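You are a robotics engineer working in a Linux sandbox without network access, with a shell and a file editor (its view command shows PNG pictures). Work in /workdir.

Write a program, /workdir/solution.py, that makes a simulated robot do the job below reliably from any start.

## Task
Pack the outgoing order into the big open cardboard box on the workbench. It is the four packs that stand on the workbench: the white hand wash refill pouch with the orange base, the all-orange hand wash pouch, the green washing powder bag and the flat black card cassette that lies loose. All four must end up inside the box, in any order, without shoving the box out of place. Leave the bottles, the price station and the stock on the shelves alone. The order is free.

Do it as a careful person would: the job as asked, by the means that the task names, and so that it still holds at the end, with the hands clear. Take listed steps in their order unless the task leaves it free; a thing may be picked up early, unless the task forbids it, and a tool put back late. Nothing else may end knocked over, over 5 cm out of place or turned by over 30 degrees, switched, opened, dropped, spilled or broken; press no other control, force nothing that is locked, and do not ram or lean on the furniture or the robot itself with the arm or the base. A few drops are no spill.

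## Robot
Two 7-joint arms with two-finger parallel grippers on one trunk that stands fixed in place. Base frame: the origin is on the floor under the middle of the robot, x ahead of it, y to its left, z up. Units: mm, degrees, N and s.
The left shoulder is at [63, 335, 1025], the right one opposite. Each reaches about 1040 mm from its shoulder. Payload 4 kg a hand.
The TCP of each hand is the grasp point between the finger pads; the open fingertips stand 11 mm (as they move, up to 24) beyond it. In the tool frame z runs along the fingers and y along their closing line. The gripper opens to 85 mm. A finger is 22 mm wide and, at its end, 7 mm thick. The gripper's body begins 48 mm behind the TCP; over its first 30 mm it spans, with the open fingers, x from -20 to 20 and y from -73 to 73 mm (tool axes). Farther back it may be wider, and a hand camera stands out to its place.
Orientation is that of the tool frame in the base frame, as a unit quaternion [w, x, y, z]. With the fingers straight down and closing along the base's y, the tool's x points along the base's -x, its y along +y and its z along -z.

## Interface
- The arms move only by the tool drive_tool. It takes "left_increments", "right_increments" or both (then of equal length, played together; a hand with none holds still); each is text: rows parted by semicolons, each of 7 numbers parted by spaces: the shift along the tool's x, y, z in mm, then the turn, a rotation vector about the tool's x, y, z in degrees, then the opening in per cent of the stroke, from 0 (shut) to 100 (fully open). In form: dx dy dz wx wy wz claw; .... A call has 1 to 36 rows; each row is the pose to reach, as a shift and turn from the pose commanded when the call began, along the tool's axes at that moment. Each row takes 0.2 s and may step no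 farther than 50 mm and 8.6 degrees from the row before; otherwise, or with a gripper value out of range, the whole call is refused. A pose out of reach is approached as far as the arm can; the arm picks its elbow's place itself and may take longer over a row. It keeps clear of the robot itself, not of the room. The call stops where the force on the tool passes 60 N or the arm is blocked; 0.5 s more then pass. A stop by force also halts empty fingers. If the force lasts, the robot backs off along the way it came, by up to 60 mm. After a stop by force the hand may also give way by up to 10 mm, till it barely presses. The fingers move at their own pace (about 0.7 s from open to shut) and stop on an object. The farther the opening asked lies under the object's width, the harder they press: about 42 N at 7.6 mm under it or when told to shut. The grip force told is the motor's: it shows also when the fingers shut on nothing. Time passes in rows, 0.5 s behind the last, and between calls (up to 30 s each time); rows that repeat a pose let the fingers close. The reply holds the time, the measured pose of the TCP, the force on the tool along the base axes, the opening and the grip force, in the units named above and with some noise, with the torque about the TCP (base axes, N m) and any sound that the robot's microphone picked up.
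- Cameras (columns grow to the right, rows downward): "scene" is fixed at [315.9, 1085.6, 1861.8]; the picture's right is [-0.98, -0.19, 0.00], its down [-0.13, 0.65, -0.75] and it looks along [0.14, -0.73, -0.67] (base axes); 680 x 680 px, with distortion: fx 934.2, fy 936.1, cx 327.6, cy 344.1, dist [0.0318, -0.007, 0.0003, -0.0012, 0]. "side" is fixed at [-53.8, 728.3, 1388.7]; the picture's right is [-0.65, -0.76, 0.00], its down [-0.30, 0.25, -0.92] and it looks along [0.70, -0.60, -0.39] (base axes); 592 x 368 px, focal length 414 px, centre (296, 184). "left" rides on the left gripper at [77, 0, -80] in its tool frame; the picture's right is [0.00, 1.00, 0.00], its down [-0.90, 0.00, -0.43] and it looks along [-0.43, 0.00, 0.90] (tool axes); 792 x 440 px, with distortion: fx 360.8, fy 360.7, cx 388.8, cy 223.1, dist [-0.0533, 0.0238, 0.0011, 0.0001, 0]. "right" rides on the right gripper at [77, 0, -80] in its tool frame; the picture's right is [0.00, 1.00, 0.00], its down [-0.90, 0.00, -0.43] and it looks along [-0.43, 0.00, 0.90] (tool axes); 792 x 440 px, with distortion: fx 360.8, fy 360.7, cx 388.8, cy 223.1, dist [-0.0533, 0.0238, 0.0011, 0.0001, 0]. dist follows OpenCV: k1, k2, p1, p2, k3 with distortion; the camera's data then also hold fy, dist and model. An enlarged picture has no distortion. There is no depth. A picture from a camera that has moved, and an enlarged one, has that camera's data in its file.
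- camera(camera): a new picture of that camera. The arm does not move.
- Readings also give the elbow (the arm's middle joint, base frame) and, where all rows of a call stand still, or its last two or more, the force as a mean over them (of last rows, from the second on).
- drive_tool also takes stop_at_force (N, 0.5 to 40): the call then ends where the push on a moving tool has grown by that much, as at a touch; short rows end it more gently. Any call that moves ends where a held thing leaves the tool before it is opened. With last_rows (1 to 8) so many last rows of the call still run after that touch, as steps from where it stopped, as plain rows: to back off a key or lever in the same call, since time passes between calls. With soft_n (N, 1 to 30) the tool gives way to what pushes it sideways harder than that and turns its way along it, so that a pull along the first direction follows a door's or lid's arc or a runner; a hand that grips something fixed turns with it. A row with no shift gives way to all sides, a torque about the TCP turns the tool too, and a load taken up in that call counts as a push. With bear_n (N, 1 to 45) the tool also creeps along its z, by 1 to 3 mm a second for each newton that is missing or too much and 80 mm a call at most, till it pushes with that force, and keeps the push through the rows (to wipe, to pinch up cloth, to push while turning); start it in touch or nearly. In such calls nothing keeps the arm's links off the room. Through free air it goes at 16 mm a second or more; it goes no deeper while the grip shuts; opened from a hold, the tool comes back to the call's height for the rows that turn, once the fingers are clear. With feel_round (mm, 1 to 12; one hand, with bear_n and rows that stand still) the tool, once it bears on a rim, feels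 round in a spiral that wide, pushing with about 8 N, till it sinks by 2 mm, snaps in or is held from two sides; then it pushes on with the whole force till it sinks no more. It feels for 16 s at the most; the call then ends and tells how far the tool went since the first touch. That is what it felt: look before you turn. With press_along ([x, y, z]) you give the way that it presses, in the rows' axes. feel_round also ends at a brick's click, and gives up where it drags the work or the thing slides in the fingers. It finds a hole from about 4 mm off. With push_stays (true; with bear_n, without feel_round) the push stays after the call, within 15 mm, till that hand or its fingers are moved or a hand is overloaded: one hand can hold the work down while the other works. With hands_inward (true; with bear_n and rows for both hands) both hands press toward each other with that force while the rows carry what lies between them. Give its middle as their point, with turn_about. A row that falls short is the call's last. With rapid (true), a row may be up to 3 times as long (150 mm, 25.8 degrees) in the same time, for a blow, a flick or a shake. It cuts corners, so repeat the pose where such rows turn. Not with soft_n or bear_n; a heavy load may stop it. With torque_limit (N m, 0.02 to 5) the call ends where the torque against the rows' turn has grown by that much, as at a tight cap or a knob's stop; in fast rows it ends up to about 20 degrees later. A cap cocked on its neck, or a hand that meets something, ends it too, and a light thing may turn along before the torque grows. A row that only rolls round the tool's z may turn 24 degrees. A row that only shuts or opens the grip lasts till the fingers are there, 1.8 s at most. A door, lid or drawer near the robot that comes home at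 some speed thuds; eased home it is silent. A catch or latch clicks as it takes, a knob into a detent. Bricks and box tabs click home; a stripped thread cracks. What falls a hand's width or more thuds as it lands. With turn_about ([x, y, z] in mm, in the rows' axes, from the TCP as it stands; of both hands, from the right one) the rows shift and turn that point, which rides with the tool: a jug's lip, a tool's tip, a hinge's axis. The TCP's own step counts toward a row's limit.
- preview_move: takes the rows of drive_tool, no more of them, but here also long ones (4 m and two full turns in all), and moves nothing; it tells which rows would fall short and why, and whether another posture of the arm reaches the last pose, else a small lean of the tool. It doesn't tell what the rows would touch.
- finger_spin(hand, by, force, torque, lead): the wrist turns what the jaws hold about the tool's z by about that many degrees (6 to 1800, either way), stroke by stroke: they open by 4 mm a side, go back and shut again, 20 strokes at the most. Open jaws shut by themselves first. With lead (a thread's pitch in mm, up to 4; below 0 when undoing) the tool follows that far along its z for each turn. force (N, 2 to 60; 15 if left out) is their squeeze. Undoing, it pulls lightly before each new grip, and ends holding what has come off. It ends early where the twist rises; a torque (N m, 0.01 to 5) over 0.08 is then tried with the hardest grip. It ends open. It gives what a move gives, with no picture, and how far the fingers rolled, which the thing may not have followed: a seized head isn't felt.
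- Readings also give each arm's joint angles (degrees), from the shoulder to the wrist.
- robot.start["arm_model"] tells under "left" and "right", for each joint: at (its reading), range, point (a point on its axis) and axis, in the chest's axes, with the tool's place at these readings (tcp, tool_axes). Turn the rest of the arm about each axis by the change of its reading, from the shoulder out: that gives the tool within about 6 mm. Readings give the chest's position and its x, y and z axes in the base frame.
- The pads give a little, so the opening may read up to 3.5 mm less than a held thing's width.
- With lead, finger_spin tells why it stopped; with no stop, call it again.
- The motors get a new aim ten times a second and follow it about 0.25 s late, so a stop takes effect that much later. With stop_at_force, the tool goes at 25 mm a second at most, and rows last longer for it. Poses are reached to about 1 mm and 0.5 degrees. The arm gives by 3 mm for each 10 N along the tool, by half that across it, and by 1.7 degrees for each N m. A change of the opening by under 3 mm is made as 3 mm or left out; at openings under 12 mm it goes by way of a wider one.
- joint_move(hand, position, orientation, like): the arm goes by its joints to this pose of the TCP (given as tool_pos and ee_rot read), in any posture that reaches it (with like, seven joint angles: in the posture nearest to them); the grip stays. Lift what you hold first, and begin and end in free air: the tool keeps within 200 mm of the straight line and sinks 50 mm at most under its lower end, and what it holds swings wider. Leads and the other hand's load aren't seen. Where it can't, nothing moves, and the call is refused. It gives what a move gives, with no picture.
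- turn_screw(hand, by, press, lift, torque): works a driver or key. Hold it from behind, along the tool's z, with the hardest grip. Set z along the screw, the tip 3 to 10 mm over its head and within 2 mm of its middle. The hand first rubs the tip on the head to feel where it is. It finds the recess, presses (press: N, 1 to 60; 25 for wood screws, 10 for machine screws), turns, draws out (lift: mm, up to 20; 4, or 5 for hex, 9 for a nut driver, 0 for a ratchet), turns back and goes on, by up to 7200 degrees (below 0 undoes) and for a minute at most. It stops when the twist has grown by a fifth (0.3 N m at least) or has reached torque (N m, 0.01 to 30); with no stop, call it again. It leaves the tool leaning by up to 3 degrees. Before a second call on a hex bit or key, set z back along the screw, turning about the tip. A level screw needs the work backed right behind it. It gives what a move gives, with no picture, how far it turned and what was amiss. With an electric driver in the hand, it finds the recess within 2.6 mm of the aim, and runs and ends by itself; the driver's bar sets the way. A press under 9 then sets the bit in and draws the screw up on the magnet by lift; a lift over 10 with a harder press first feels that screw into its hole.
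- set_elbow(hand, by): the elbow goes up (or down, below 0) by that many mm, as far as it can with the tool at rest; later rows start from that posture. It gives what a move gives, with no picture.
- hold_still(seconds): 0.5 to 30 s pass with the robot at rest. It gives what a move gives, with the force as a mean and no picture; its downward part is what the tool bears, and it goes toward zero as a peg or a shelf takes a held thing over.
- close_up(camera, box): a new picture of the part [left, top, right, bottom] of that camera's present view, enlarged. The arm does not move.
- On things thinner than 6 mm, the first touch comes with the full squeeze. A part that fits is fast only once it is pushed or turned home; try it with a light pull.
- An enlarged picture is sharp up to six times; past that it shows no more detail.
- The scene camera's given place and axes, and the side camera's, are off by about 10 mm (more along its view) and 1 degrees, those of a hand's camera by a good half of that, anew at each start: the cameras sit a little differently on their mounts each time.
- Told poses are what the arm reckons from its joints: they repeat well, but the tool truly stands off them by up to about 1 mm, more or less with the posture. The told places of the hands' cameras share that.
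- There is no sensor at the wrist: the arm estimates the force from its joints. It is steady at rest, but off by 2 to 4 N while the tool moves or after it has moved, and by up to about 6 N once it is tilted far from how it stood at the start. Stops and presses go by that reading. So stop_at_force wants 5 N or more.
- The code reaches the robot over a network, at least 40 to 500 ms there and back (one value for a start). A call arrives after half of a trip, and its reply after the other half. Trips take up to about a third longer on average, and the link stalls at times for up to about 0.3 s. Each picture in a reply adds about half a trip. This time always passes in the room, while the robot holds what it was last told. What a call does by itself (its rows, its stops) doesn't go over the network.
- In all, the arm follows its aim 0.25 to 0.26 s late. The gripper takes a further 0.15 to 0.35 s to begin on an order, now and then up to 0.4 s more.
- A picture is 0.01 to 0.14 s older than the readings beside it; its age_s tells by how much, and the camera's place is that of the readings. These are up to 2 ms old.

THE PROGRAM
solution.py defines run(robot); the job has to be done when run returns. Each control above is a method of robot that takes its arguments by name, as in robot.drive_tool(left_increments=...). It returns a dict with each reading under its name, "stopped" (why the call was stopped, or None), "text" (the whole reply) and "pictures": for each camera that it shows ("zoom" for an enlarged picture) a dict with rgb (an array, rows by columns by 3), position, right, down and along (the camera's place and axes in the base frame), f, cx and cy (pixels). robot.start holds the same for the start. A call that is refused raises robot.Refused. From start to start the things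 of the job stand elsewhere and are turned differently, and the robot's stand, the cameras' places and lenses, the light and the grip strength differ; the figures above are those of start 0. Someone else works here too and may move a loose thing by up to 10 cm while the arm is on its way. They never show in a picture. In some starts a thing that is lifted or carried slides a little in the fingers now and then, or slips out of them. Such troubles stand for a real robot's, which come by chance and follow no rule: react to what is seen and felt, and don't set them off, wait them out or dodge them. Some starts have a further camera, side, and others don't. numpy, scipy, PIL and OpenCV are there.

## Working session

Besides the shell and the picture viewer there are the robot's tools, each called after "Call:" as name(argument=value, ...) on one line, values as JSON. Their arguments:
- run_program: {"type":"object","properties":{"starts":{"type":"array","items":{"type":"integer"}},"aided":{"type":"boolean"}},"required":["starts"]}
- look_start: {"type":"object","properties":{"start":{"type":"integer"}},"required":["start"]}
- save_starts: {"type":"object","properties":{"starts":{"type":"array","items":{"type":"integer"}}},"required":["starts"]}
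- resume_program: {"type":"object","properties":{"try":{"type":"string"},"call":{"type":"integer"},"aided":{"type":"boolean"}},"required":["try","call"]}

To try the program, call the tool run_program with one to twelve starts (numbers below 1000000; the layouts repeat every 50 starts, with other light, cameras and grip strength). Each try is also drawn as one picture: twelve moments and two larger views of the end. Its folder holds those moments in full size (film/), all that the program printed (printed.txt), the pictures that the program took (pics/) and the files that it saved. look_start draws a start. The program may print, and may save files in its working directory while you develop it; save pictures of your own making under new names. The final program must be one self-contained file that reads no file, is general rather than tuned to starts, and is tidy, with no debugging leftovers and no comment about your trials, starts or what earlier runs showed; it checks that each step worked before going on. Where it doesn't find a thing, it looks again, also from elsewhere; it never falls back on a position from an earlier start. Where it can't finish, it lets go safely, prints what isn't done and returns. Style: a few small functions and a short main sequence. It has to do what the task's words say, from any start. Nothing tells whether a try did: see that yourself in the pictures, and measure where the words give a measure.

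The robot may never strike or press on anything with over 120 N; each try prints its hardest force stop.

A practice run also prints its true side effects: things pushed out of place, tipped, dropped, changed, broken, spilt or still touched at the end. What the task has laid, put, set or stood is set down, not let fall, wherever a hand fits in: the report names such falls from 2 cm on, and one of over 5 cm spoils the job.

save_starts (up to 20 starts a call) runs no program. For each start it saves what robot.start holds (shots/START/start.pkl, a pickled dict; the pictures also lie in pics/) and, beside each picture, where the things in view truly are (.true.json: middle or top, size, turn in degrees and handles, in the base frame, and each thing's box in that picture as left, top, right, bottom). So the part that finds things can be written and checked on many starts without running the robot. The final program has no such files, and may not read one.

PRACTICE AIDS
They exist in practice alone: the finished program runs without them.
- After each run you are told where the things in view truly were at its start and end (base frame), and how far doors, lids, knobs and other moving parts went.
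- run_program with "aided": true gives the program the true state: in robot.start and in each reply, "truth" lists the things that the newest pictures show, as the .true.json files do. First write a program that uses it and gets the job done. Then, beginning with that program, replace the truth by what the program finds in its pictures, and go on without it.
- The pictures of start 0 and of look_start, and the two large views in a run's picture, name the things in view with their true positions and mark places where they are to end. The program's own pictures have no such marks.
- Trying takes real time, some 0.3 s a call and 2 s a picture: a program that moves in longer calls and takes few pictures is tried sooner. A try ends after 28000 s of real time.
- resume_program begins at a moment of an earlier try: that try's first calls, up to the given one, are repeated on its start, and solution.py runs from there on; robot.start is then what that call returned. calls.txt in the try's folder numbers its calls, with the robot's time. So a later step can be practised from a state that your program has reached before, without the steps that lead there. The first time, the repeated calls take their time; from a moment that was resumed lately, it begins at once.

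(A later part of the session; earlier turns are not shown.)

```bash
cd /workdir/dev; ls; cat p_geom.py
```

```text
common.py
devhooks.py
e1.py
e2.py
e3.py
e4.py
e5.py
e6.py
lib0.py
mont.py
old_arm.py
old_geom.py
out
p_arm.py
p_geom.py
p_plan.py
sheet.py
summ.sh
t_cal.py
t_plan.py
t_wall.py
v1.py
v2.py
from dataclasses import dataclass, replace

import cv2
import numpy as np
from scipy.optimize import least_squares
from scipy.spatial.transform import Rotation

BENCH, FLOOR, RIM = 760.0, 765.0, 1000.0
SIDE = {"left": 1, "right": -1}
UPPER_ARM, FOREARM, WRIST = 420.8, 314.4, 309.5
FLIP = Rotation.from_euler("x", 180, degrees=True)
UP = np.array([0, 0, 1.0, 0, 0, 0])
RANDOM = np.random.default_rng(0)


@dataclass(eq=False)
class Thing:
    name: str
    size: tuple
    kg: float = 0
    pose: np.ndarray = None
    plan: np.ndarray = None
    packed: bool = False

    @property
    def soft(self):
        return self.size[2] > 100

    @property
    def hand(self):
        return "left" if self.pose[1] > 0 else "right"


def wrap(angle, period=360):
    return (angle + period / 2) % period - period / 2


def turned(points, angle):
    c, s = np.cos(np.radians(angle)), np.sin(np.radians(angle))
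    x, y = points[..., 0], points[..., 1]
    return c * x - s * y, s * x + c * y


def heading(angle):
    return np.stack([np.cos(np.radians(angle)), np.sin(np.radians(angle))], -1)


def placed(points, poses):
    x, y = turned(points, poses[..., 2:])
    return np.stack(np.broadcast_arrays(x + poses[..., :1], y + poses[..., 1:2], points[..., 2]), -1)


def dot(a, b):
    return np.einsum("...i,...i", a, b)


def unit(v):
    return v / np.sqrt(dot(v, v) + 1e-9)[..., None]


def minimise(cost, guess, spread, count=160, rounds=12):
    mean, spread = np.array(guess, float), np.array(spread, float)
    best, least = mean, np.inf
    for _ in range(rounds):
        trials = np.vstack([best, mean + spread * RANDOM.standard_normal((count, len(mean)))])
        costs = cost(trials)
        elite = trials[np.argsort(costs)[:count // 8]]
        best, least = elite[0], costs.min()
        mean, spread = elite.mean(0), .35 * spread + .7 * elite.std(0)
    return best, least


def attitude(poses):
    return Rotation.from_euler("ZXY", poses[..., [3, 5, 4]] * [1, 1, -1], degrees=True) * FLIP


def tool_axes(poses):
    (ca, ct, cl), (sa, st, sl) = (np.moveaxis(f(np.radians(poses[..., 3:])), -1, 0) for f in (np.cos, np.sin))
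    x = np.stack([ca * ct + sa * sl * st, sa * ct - ca * sl * st, cl * st], -1)
    y = np.stack([sa * cl, -ca * cl, -sl], -1)
    return np.stack([x, y, np.cross(x, y)], -2)


def shoulder(hand):
    return np.array([63, 334.5 * SIDE[hand], 1025])


def bearing(hand, xy):
    d = xy[..., :2] - shoulder(hand)[:2]
    return np.degrees(np.arctan2(d[..., 1], d[..., 0]))


def hand_spheres(gap):
    tip = 24 - 13 * (gap / 85) ** 3
    finger = [(7, gap / 2 + 4, tip - 4, 5), (-7, gap / 2 + 4, tip - 4, 5), (0, gap / 2 + 3, tip - 24, 11),
              (0, gap / 2 + 14, tip - 52, 17), (0, 29 + .32 * gap, tip - 71, 18), (0, 44 + .14 * gap, tip - 90, 20),
              (58, 27, -158, 28)]
    body = [(0, 0, -70, 22), (0, 0, -130, 45), (0, 0, -185, 40), (0, 0, -235, 40), (0, 0, -295, 48),
            (-43, 0, -102, 24), (81, 0, -102, 26)]
    return np.array(finger + [(x, -y, z, r) for x, y, z, r in finger] + body)


def pack_spheres(pack):
    w, t, h = pack.size
    if not pack.soft:
        return np.array([(x * (w / 2 - 12), y * (t / 2 - 12), BENCH + h / 2, h / 2) for x in (-1, 0, 1) for y in (-1, 1)])
    return np.array([(x * (w / 2 - 48), 0, BENCH + z, t / 2) for x in (-1, 1) for z in (t / 2, 85)]
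                    + [(x * (w / 2 - 20), 0, BENCH + 12, 12) for x in (-1, 1)]
                    + [(x * (w / 2 - 10), 0, BENCH + h - z, 12) for x in (-1, 1) for z in (10, 65, 130)])


def solids(thing):
    x, y, yaw = thing.pose
    w, t, h = thing.size
    if thing.name == "box":
        return [(x, y, yaw, w / 2 + 8, t / 2 + 8, RIM, 8), (x, y, yaw, w / 2 + 21, t / 2 + 21, RIM - 70, 21)]
    if thing.soft:
        return [(x, y, yaw, w / 2 - 22, t / 2 - 11, BENCH + .6 * h, 999), (x, y, yaw, w / 2 - 8, 3, FLOOR + h, 999)]
    return [(x, y, yaw, w / 2 - 6, t / 2 - 6, FLOOR + h, 999)]


def clearance(centres, radii, things):
    least = np.full(centres.shape[:-1], 999.0)
    for x, y, yaw, half_x, half_y, top, wall in (block for thing in things for block in solids(thing)):
        u, v = turned(centres - [x, y, 0], -yaw)
        u, v, above = abs(u) - half_x, abs(v) - half_y, centres[..., 2] - top
        beside = np.where((u > 0) & (v > 0), np.sqrt(u * u + v * v), np.maximum(u, v))
        beside = np.maximum(beside, -beside - wall)
        corner = np.sqrt(beside * beside + above * above)
        least = np.minimum(least, np.where((beside > 0) & (above > 0), corner, np.maximum(beside, above)))
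    return (least - radii).min(-1)


def arm_body(hand, poses, gap, kg=0):
    axes = tool_axes(poses)
    x, z = axes[..., 0, :], axes[..., 2, :]
    reach = poses[..., :3] - WRIST * z - shoulder(hand)
    span = np.sqrt(dot(reach, reach))
    out = unit(reach)
    across = unit(np.cross([0, 0, 1], out))
    along = np.minimum((UPPER_ARM ** 2 - FOREARM ** 2 + span ** 2) / (2 * span), UPPER_ARM)[..., None]
    elbow = out * along + np.cross(out, across) * np.sqrt(UPPER_ARM ** 2 - along ** 2)
    fore = unit(reach - elbow)
    moment = np.linalg.norm((1.98 * elbow + 1.94 * reach + (1.05 + kg) * (reach + WRIST * z))[..., :2], axis=-1) * 9.81e-3
    bend = np.degrees(np.arccos(np.clip(dot(fore, z), -1, 1)))
    twist = np.degrees(np.arctan2(dot(z, across), dot(z, np.cross(across, fore))))
    roll = np.degrees(np.arctan2(dot(np.cross(fore, x), z), dot(fore, x)))
    spare = np.min([731 - span, span - 300, 2 * (115 - bend), 2 * (bend - 8), 125 - abs(twist), 160 - abs(roll),
                    10 * (33.7 - moment)], 0)
    spheres = hand_spheres(gap)
    forearm = (shoulder(hand) + reach)[..., None, :] - fore[..., None, :] * [[70], [150]]
    centres = np.concatenate([poses[..., None, :3] + spheres[:, :3] @ axes, forearm], -2)
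    return centres, np.append(spheres[:, 3], [45, 45]), spare


def sway(pack, poses):
    """Where a pouch hangs, from the tool point: its top bends round the fingertips as the hand leans."""
    return heading(poses[..., 3] + 90) * poses[..., 5:] * .45 * pack.soft


def pack_body(pack, grasps, poses):
    spheres = pack_spheres(pack)
    keep = [1, 1, 1, 1, 0, 0] if pack.soft else 1
    start, end = (p[..., :3] + np.insert(sway(pack, p), 2, 0, -1) for p in (grasps, poses))
    held = (placed(spheres, pack.pose) - start[..., None, :]) @ tool_axes(grasps * keep).swapaxes(-1, -2)
    return end[..., None, :] + held @ tool_axes(poses * keep), spheres[:, 3]


def short(value, wish, need):
    return (np.clip(wish - value, 0, wish - need) / (wish - need)) ** 2 + np.maximum(need - value, 0)
```

```bash
cd /workdir/dev; cat p_plan.py p_arm.py
```

```text
def between(corners, steps):
    share = np.linspace(0, 1, steps + 1)[1:, None]
    legs = corners[..., :-1, None, :] * (1 - share) + corners[..., 1:, None, :] * share
    return legs.reshape(*corners.shape[:-2], -1, corners.shape[-1])


def at_level(pack, grasps, poses, level):
    centres, radii = pack_body(pack, grasps, poses)
    return poses + UP * (level - (centres[..., 2] - radii).min(-1))[:, None]


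def eased(pack, poses, back, incline):
    out = bearing(pack.hand, poses)
    moved = poses + np.c_[-back[:, None] * heading(out), 0 * back, 0 * back, incline[:, None] * heading(out - poses[:, 3])]
    moved[:, :2] += sway(pack, poses) - sway(pack, moved)
    return moved


def transfer(pack, box, plans):
    """The tool's way: hover, grasp, lifted, high, over the box, nearly down, down."""
    face, tilt, lean, along, back, incline, u, v, turn, pitch, lean_in, drop, back_in, incline_in = plans.T
    out = bearing(pack.hand, pack.pose)
    az, tilt = out + face + wrap(pack.pose[2] - out - face, 180), np.clip(tilt, -15, 45)
    cos, sin = heading(tilt).T
    depth = np.minimum(30, 50 * cos - 20 * abs(sin) - 4) if pack.soft else 6 + 0 * cos
    at = pack.pose[:2] + heading(az) * np.clip(along, -42, 42)[:, None] * (not pack.soft)
    grasp = np.c_[at, BENCH + pack.size[2] - depth, az, tilt, lean * heading(out - az)[:, 1] * pack.soft]
    spot = box.pose[:2] + np.c_[turned(np.c_[u, v], box.pose[2])]
    down = np.c_[spot, 0 * u, bearing(pack.hand, spot) + turn, tilt + pitch, lean_in * heading(-turn)[:, 1] * pack.soft]
    for pose in (grasp, down):
        pose[:, :2] -= sway(pack, pose)
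    down = at_level(pack, grasp, down, FLOOR + np.maximum(drop, 0))
    high = at_level(pack, grasp, eased(pack, grasp, back, incline), RIM + 30)
    over = at_level(pack, grasp, eased(pack, down, back_in, incline_in), RIM + 30)
    lifted = eased(pack, grasp, back, 0 * back) + 40 * UP
    return np.stack([grasp + 75 * UP, grasp, lifted, high, over, down + 40 * UP, down], 1)


def trouble(pack, box, others, reserved, plans, parts=False):
    way = transfer(pack, box, plans)
    poses = np.concatenate([way[:, :3], between(way[:, 2:4], 3), way[:, 3:5].mean(1, keepdims=True),
                            way[:, 4:5], between(way[:, 4:6], 3), way[:, 6:]], 1)
    centres, radii, spare = arm_body(pack.hand, poses, 60 if pack.soft else 85, pack.kg * (np.arange(12) > 1)[:, None])
    body, sizes = pack_body(pack, way[:, 1:2], poses[:, 1:])
    taking = clearance(body[:, :5], sizes, [box, *others])
    putting = np.minimum(clearance(body[:, 6:], sizes, [box, *others]).min(1), clearance(body[:, -1], sizes, reserved))
    outside = np.abs(turned(body[:, -1].mean(1) - [*box.pose[:2], 0], -box.pose[2])).T - np.array(box.size[:2]) / 2 + 45
    fall = body[:, -1, :, 2].mean(1) - pack_spheres(pack)[:, 2].mean() - (FLOOR - BENCH)
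    swing = abs(poses[..., 4] - poses[:, :1, 4]).max(1) * pack.soft
    terms = [short(spare.min(1), 15, 0), short(clearance(centres, radii, [box, *others]).min(1), 28, 8),
             short(taking.min(1) + np.maximum(15 - taking[:, 0], 0), 25, 8), short(putting, 28, 10), 5 * np.maximum(outside.max(1), 0),
             short(-abs(poses[..., 5]).max(1), -25, -45), short(-swing, 0, -15), short(-fall, 0, -42) + fall / 20,
             (way[:, [1, 6], 5] ** 2).sum(1) / 45 ** 2, ((plans[:, 1] - 15) / 45) ** 2,
             ((plans / [300, 1e9, 150, 100, 120, 60, 1e9, 1e9, 250, 150, 150, 100, 250, 60]) ** 2).sum(1)]
    return np.array(np.broadcast_arrays(*terms)) if parts else sum(terms)


SPREAD = np.array([50, 16, 15, 30, 40, 10, 45, 35, 25, 15, 15, 12, 35, 15])


def plan_one(pack, box, others, corner):
    cost = lambda plans: trouble(pack, box, others, [], plans) - plans[:, 6:8] @ corner / 150
    turns = wrap(box.pose[2] - bearing(pack.hand, box.pose) + np.array([0, 90]), 180)
    tries = [minimise(cost, [0, 20, 5, 0, 20, 5, *corner * [80, 50], turn, 0, 10, 0, 10, 10], SPREAD, 120, 9) for turn in turns]
    pack.plan, _ = minimise(cost, min(tries, key=lambda found: found[1])[0], SPREAD / 4, 120, 12)
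    return trouble(pack, box, others, [], pack.plan[None])[0]


def as_packed(pack, box):
    way = transfer(pack, box, pack.plan[None])[0]
    return replace(pack, pose=np.r_[pack_body(pack, way[1], way[6])[0].mean(0)[:2], way[6, 3]], packed=True)


def polish(order, packed, box):
    costs = []
    for k, pack in enumerate(order):
        spots = [as_packed(p, box) for p in order]
        cost = lambda plans: trouble(pack, box, packed + spots[:k] + order[k + 1:], spots[k + 1:], plans)
        pack.plan, least = minimise(cost, pack.plan, SPREAD / 4, 120, 12)
        costs.append(least)
    return max(costs)


def plan_all(packs, box):
    best, least = [], np.inf
    corners = np.array([(1, 1), (1, -1), (-1, 1), (-1, -1)])
    x, y = turned(corners * box.size[:2], box.pose[2])
    share = np.lexsort([-x, y < np.median(y)])
    packed = [p for p in packs if p.packed]
    for attempt in range(10):
        corner = dict(zip([p.name for p in packs], corners[share]))
        todo, order = [replace(p) for p in packs if not p.packed], []
        while todo:
            for pack in todo:
                others = packed + [as_packed(p, box) for p in order] + [p for p in todo if p is not pack]
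                if plan_one(pack, box, others, corner[pack.name]) < 10:
                    break
            todo.remove(pack)
            order.append(pack)
        worst = polish(order, packed, box)
        if worst > 3: worst = polish(order, packed, box)
        if worst < least:
            best, least = order, worst
        if least < 3.5 + .4 * attempt:
            break
        share = RANDOM.permutation(4)
    return [as_packed(p, box) for p in best], least, attempt


class Arm:
    def __init__(self, robot, hand):
        self.robot, self.hand, self.reply, self.gap = robot, hand, robot.start, 85

    def read(self, name):
        return np.array(self.reply[f"{self.hand}_{name}"], float)

    @property
    def pose(self):
        at = self.read("tool_pos")
        az, lean, tilt = (Rotation.from_quat(np.roll(self.read("ee_rot"), -1)) * FLIP).as_euler("ZXY", degrees=True)
        rolled = bearing(self.hand, at) - SIDE[self.hand] * self.read("joint angles")[6]
        return np.array([*at, rolled + wrap(az - rolled), -tilt, lean])

    def drive(self, poses, **options):
        for first in range(0, len(poses), 36):
            part, here = poses[first:first + 36], self.pose
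            back = attitude(here).inv()
            rows = np.c_[back.apply(part[:, :3] - here[:3]), (back * attitude(part)).as_rotvec(degrees=True)]
            text = "; ".join(" ".join(f"{v:.2f}" for v in (*row, self.gap / .85)) for row in rows)
            self.reply = self.robot.drive_tool(**{f"{self.hand}_increments": text}, **options)
            if self.reply["stopped"]:
                return False
        return True

    def move(self, *corners, step=36.0, **options):
        way = np.vstack([self.pose, *corners])
        rows = np.maximum(np.linalg.norm(np.diff(way[:, :3], axis=0), axis=1) / step, np.abs(np.diff(way[:, 3:], axis=0)).sum(1) / 7.5)
        marks = np.r_[0, np.cumsum(rows + 1e-6)]
        at = np.linspace(0, marks[-1], int(marks[-1]) + 2)
        at = np.convolve(np.r_[0, 0, at, at[-1], at[-1]], np.ones(3) / 3, "valid")[1:]
        return self.drive(np.stack([np.interp(at, marks, way[:, k]) for k in range(6)], 1), **options)

    def grip(self, gap):
        self.gap = gap
        return self.drive(self.pose[None])
```

```bash
cd /workdir/dev; cat devhooks.py e5.py common.py t_cal.py summ.sh; ls /workdir /workdir/*/ | head -100
```

```text
import pickle, time
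np.set_printoptions(precision=1, suppress=True, linewidth=170)
NAMES={'cassette':'card cassette','white':'hand wash refill pouch','orange':'sandal hand wash pouch','green':'washing powder bag','box':'open cardboard box'}
TRUTH={}
def note(r):
    for t in r.get('truth') or []: TRUTH[t['name']]=t
def true_pose(n):
    t=TRUTH[NAMES[n]]
    return np.array([*t['centre'][:2],t.get('yaw',np.nan)],float)
def show(a,tag,goal=None):
    print(f"{tag:9s} t={a.reply['time_s']:.1f} {a.hand} p={a.pose} err={'' if goal is None else a.pose-goal} spare={arm_body(a.hand,a.pose[None],60)[2][0]:.0f} F={a.read('force')} w={a.read('width')} gf={a.read('gripper_force')} q={a.read('joint angles')} stop={a.reply['stopped']}")
def snap(a,tag,cam=None):
    r=a.robot.camera(camera=cam or a.hand); note(r)
    p=dict(r['pictures'][cam or a.hand]); p['rgb']=cv2.imencode('.png',p['rgb'])[1]
    pickle.dump({'pic':p,'pose':a.pose,'hand':a.hand,'gap':a.gap,'truth':dict(TRUTH),'r':{k:v for k,v in r.items() if k not in('pictures','text')}},open(tag+'.pkl','wb'))
    return r
import builtins
def print(*a,**k):
    with open('log.txt','a') as f: builtins.print(*a,file=f,**k)
def tr(n):
    t=TRUTH[NAMES[n]]; return {k:v for k,v in t.items() if k in('centre','yaw','tilt','top_z','foot_top_z')}
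def run(robot):
    note(robot.start)
    arms={h:Arm(robot,h) for h in SIDE}
    home={h:np.array([500,s*450,1320,s*10,38,0.]) for h,s in SIDE.items()}
    for h,a in arms.items():
        s=SIDE[h]
        p=dict(robot.start['pictures'][h]); p['rgb']=cv2.imencode('.png',p['rgb'])[1]
        pickle.dump({'pic':p,'pose':a.pose,'hand':h,'gap':85,'truth':dict(TRUTH)},open(f'sv_{h}_0.pkl','wb'))
        sg=np.sign(a.pose[3])
        for k,g in enumerate(([500,s*300,1270,sg*80,20,-sg*28],[560,s*170,1340,-s*20,45,0],home[h])):
            g=np.array(g,float); a.move(g); snap(a,f'sv_{h}_{k+1}')
    box=Thing('box',(365,275,240),0,pose=true_pose('box'))
    packs=[Thing('cassette',(114,74,30),.2),Thing('green',(160,78,220),1.05),Thing('orange',(135,74,225),.75),Thing('white',(125,72,225),.75)]
    for p in packs: p.pose=true_pose(p.name)
    plan=None; last=None; n=0
    while n<8 and not all(p.packed for p in packs):
        n+=1
        if not plan:
            plan,c,att=plan_all(packs,box); print('plan',c,att); 
        b=plan.pop(0); pack=[q for q in packs if q.name==b.name][0]; pack.plan=b.plan
        a=arms[pack.hand]
        if last not in(None,a): last.gap=85; last.move(home[last.hand])
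        last=a
        way=transfer(pack,box,pack.plan[None])[0]; hover=way[0]; way=way[1:]
        print('==',pack.name,pack.pose,pack.plan.round(),'\n',way)
        a.gap=85; a.move(way[2]); snap(a,f'high_{pack.name}_{n}'); a.move(hover); show(a,'hover',hover); snap(a,f'near_{pack.name}_{n}')
        old=pack.pose; pack.pose=true_pose(pack.name); pack.pose=np.where(np.isnan(pack.pose),old,pack.pose)
        if np.abs(pack.pose-old).max()>10:
            print('MOVED',old,pack.pose); plan=None; a.move(way[2]); continue
        a.gap=60 if pack.soft else 85
        a.move(way[0],step=20); show(a,'grasp',way[0]); a.grip(0); show(a,'shut')
        if pack.soft and a.read('gripper_force')>28: a.grip(1.6); show(a,'eased')
        ok=True
        for tag,ps in(('high',way[1:3]),('over',way[3:4]),('near',way[4:5])):
            ok=a.move(*ps,step=25); show(a,tag,ps[-1]); snap(a,f'carry_{pack.name}_{tag}_{n}'); print('     ',tr(pack.name))
            if not ok: break
        if not ok:
            print('STOPPED',a.reply['stopped']); robot.hold_still(seconds=2); a.gap=85; a.move(np.r_[a.pose[:2],max(a.pose[2],1200),a.pose[3:]]); snap(a,f'lost_{pack.name}_{n}'); 
            a.move(home[a.hand]); snap(a,f'lost2_{pack.name}_{n}'); snap(a,f'lost3_{pack.name}_{n}','scene');print('     ',TRUTH[NAMES[pack.name]])
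            t=TRUTH[NAMES[pack.name]]; u,v=turned(np.array(t['centre'][:2])-box.pose[:2],-box.pose[2]); plan=None
            if abs(t['centre'][2]-BENCH-pack.size[2]/2)<8 and not(abs(u)<180 and abs(v)<140): pack.pose=np.r_[t['centre'][:2],t.get('yaw',pack.pose[2])]; print('RETRY'); continue
            print('GIVEUP',u,v); pack.packed=True; pack.pose=b.pose; continue
        f0=a.read('force')[2]
        for k in range(3):
            free=a.move(way[5]-8*UP,step=5,stop_at_force=6); show(a,'down',way[5])
            if free or a.read('force')[2]-f0>3.5 or a.pose[2]<way[5,2]+5: break
        dn=a.pose
        for k in range(4):
            if pack.soft: a.grip(12)
            a.grip(50 if pack.soft else 85)
            a.move(dn+35*UP,step=15); show(a,'let go')
            if not pack.soft or a.read('force')[2]-f0>4: break
            print('SNAG'); a.move(dn-10*UP,step=15)
        a.gap=a.gap; a.move(way[3]); a.gap=85; a.grip(85); snap(a,f'in_{pack.name}_{n}'); print('  IN ',b.pose,tr(pack.name))
        pack.packed=True; pack.pose=b.pose
    last.move(np.array([560,SIDE[last.hand]*170,1340,-SIDE[last.hand]*20,45,0])); snap(last,'final')
    print('END',a.reply['time_s'],box.pose,true_pose('box'))
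    for p in packs: print(p.name,tr(p.name))
import pickle, json, glob, os, numpy as np, cv2
def load(s):
    d=pickle.load(open(f'/workdir/shots/{s}/start.pkl','rb'))
    T={}
    for f in glob.glob(f'/workdir/shots/{s}/pics/*.true.json'):
        for t in json.load(open(f))['things']: T[t['name']]=t
    return d,T
def starts(): return sorted(int(x) for x in os.listdir('/workdir/shots'))
from scipy.spatial.transform import Rotation as Rot
def proj(pic,P):
    P=np.asarray(P,float)-pic['position']
    x,y,z=P@pic['right'],P@pic['down'],P@pic['along']
    x,y=x/z,y/z
    if 'dist' in pic:
        k1,k2,p1,p2,k3=pic['dist']; r2=x*x+y*y; f=1+k1*r2+k2*r2*r2+k3*r2**3
        x,y=x*f+2*p1*x*y+p2*(r2+2*x*x),y*f+p1*(r2+2*y*y)+2*p2*x*y
    return np.stack([pic['cx']+pic['f']*x,pic['cy']+pic.get('fy',pic['f'])*y],-1)
def rectify(pic,o,u,v,nu,nv):
    a,b=np.meshgrid(np.arange(nu),np.arange(nv))
    uv=proj(pic,np.array(o)+a[...,None]*np.array(u)+b[...,None]*np.array(v)).astype(np.float32)
    return cv2.remap(pic['rgb'],uv[...,0],uv[...,1],cv2.INTER_LINEAR)
NAMES={'cassette':'card cassette','white':'hand wash refill pouch','orange':'sandal hand wash pouch','green':'washing powder bag','box':'open cardboard box'}
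np.set_printoptions(precision=1, suppress=True, linewidth=170)
def rec(f):
    d=pickle.load(open(f,'rb')); d['pic']['rgb']=cv2.imdecode(d['pic']['rgb'],1); return d
def tp(d,n):
    t=d['truth'][NAMES[n]]; return np.array([*t['centre'][:2],t.get('yaw',np.nan)],float)
def dirs(): return sorted(os.path.dirname(f) for f in glob.glob('/workdir/runs/*/sv_right_3.pkl'))
from common import *
from scipy.optimize import least_squares
import time, itertools
np.set_printoptions(precision=2, suppress=True, linewidth=170)
sift=cv2.SIFT_create(2500,contrastThreshold=.02)
def feats(p):
    K=np.array([[p['f'],0,p['cx']],[0,p['fy'],p['cy']],[0,0,1]])
    k,d=sift.detectAndCompute(cv2.cvtColor(p['rgb'],cv2.COLOR_RGB2GRAY),None)
    u=cv2.undistortPoints(np.array([x.pt for x in k])[:,None],K,np.array(p['dist']))[:,0]
    r=np.c_[u,np.ones(len(u))]; return r/np.linalg.norm(r,axis=1)[:,None],d
def calib(recs,plane=True,cross=True,verbose=False):
    F=[feats(r['pic']) for r in recs]
    A=np.array([[r['pic'][k] for k in('right','down','along')] for r in recs]); C=np.array([r['pic']['position'] for r in recs])
    H=np.array([r['hand']=='right' for r in recs]).astype(int)
    I,J,RA,RB=[],[],[],[]
    bf=cv2.BFMatcher()
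    for i,j in itertools.combinations(range(len(recs)),2):
        if not cross and H[i]!=H[j]: continue
        for a,b in bf.knnMatch(F[i][1],F[j][1],k=2):
            if a.distance<.75*b.distance: I.append(i);J.append(j);RA.append(F[i][0][a.queryIdx]);RB.append(F[j][0][a.trainIdx])
    I,J,RA,RB=map(np.array,(I,J,RA,RB))
    def tri(x):
        x=x.reshape(2,6); R=Rot.from_rotvec(x[:,3:],degrees=True).as_matrix()
        AA=R[H].transpose(0,2,1)@A; CC=C+np.einsum('ni,nij->nj',x[H,:3],A)
        a=np.einsum('ni,nij->nj',RA,AA[I]); b=np.einsum('ni,nij->nj',RB,AA[J]); d=CC[J]-CC[I]
        n=np.cross(a,b); s=np.linalg.norm(n,axis=1); n=n/s[:,None]
        ta=np.sum(np.cross(d,b)*n,1)/s; tb=np.sum(np.cross(d,a)*n,1)/s
        P=CC[I]+a*ta[:,None]
        e=np.sum(d*n,1)/np.hypot(ta,tb)*360
        return e,P,ta,tb,s
    e,P,ta,tb,s=tri(np.zeros(12))
    ok=(abs(e)<10)&(ta>180)&(tb>180)&(s>.1)
    I,J,RA,RB=I[ok],J[ok],RA[ok],RB[ok]
    x=np.zeros(12); pri=np.tile([5,5,5,.5,.5,.5],2)
    for sc in (3,1,.5):
        x=least_squares(lambda x:np.r_[tri(x)[0],x/pri*.5],x,loss='cauchy',f_scale=sc,x_scale=pri).x
    e,P,ta,tb,s=tri(x)
    good=abs(e)<1
    onb=good&(abs(P[:,2]-760)<12)
    if verbose: print(len(e),good.sum(),'rms',np.sqrt((e[good]**2).mean()).round(2),'x',x,'bench',onb.sum(),np.median(P[onb,2]-760).round(1) if onb.any() else None)
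    return x.reshape(2,6)
def fix(pic,x):
    A=np.array([pic[k] for k in('right','down','along')]); R=Rot.from_rotvec(x[3:],degrees=True).as_matrix()
    AA=R.T@A; q=dict(pic); q['position']=np.array(pic['position'])+x[:3]@A; q['right'],q['down'],q['along']=AA
    return q
if __name__=='__main__':
  out={}
  for d in dirs():
    recs=[rec(f'{d}/sv_{h}_{k}.pkl') for h in('left','right') for k in range(4)]
    t=time.process_time(); print(d[-12:],end=' '); out[d]=calib(recs,verbose=True)
    print(d[-12:],end=' ');calib(recs,cross=False,verbose=True)
  pickle.dump(out,open('out/cal.pkl','wb'))
for d in $(ls -d /workdir/runs/$1_start* | sort -V); do l=$d/log.txt; echo -n "${d##*/}: gf "; grep -E '^(shut|eased)' $l | sed 's/.* w=\([0-9.]*\) gf=\([0-9]*\).*/\2/' | tr '\n' ' '; echo -n '| z '; grep -E '^  IN' $l | sed "s/.*'centre': \[[^,]*, [^,]*, \([0-9]*\).*/\1/" | tr '\n' ' '; echo -n '| dn '; grep -E '^down' $l | sed "s/.*err=\[ *[^ ]* *[^ ]* *\([^ ]*\) .*/\1/" | tr '\n' ' '; grep -oE '^(SNAG|MOVED|RETRY|GIVEUP|STOPPED.{30})' $l | tr '\n' ' '; echo; done
/workdir:
dev
pics
runs
shots
solution.py
start0

/workdir/dev/:
common.py
devhooks.py
e1.py
e2.py
e3.py
e4.py
e5.py
e6.py
lib0.py
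mont.py
old_arm.py
old_geom.py
out
p_arm.py
p_geom.py
p_plan.py
sheet.py
summ.sh
t_cal.py
t_plan.py
t_wall.py
v1.py
v2.py

/workdir/pics/:

/workdir/runs/:
003_start0
004_start0
005_start0
006_start0
006_start20
007_start1
007_start10
007_start12
007_start13
007_start14
007_start15
007_start2
007_start3
007_start4
007_start5
007_start7
007_start8
008_start0
008_start1
008_start15
009_start15
010_start15
011_start1
011_start10
011_start11
011_start12
011_start2
011_start3
011_start4
011_start5
011_start6
011_start7
011_start8
011_start9
012_start11
013_start11
014_start11
015_start6
016_start6
017_start6
018_start6
019_start12
020_start10
020_start11
020_start13
020_start14
020_start16
020_start17
020_start18
020_start19
020_start21
020_start22
020_start23
020_start6

/workdir/shots/:
0
1
10
11
12
13
14
15
```

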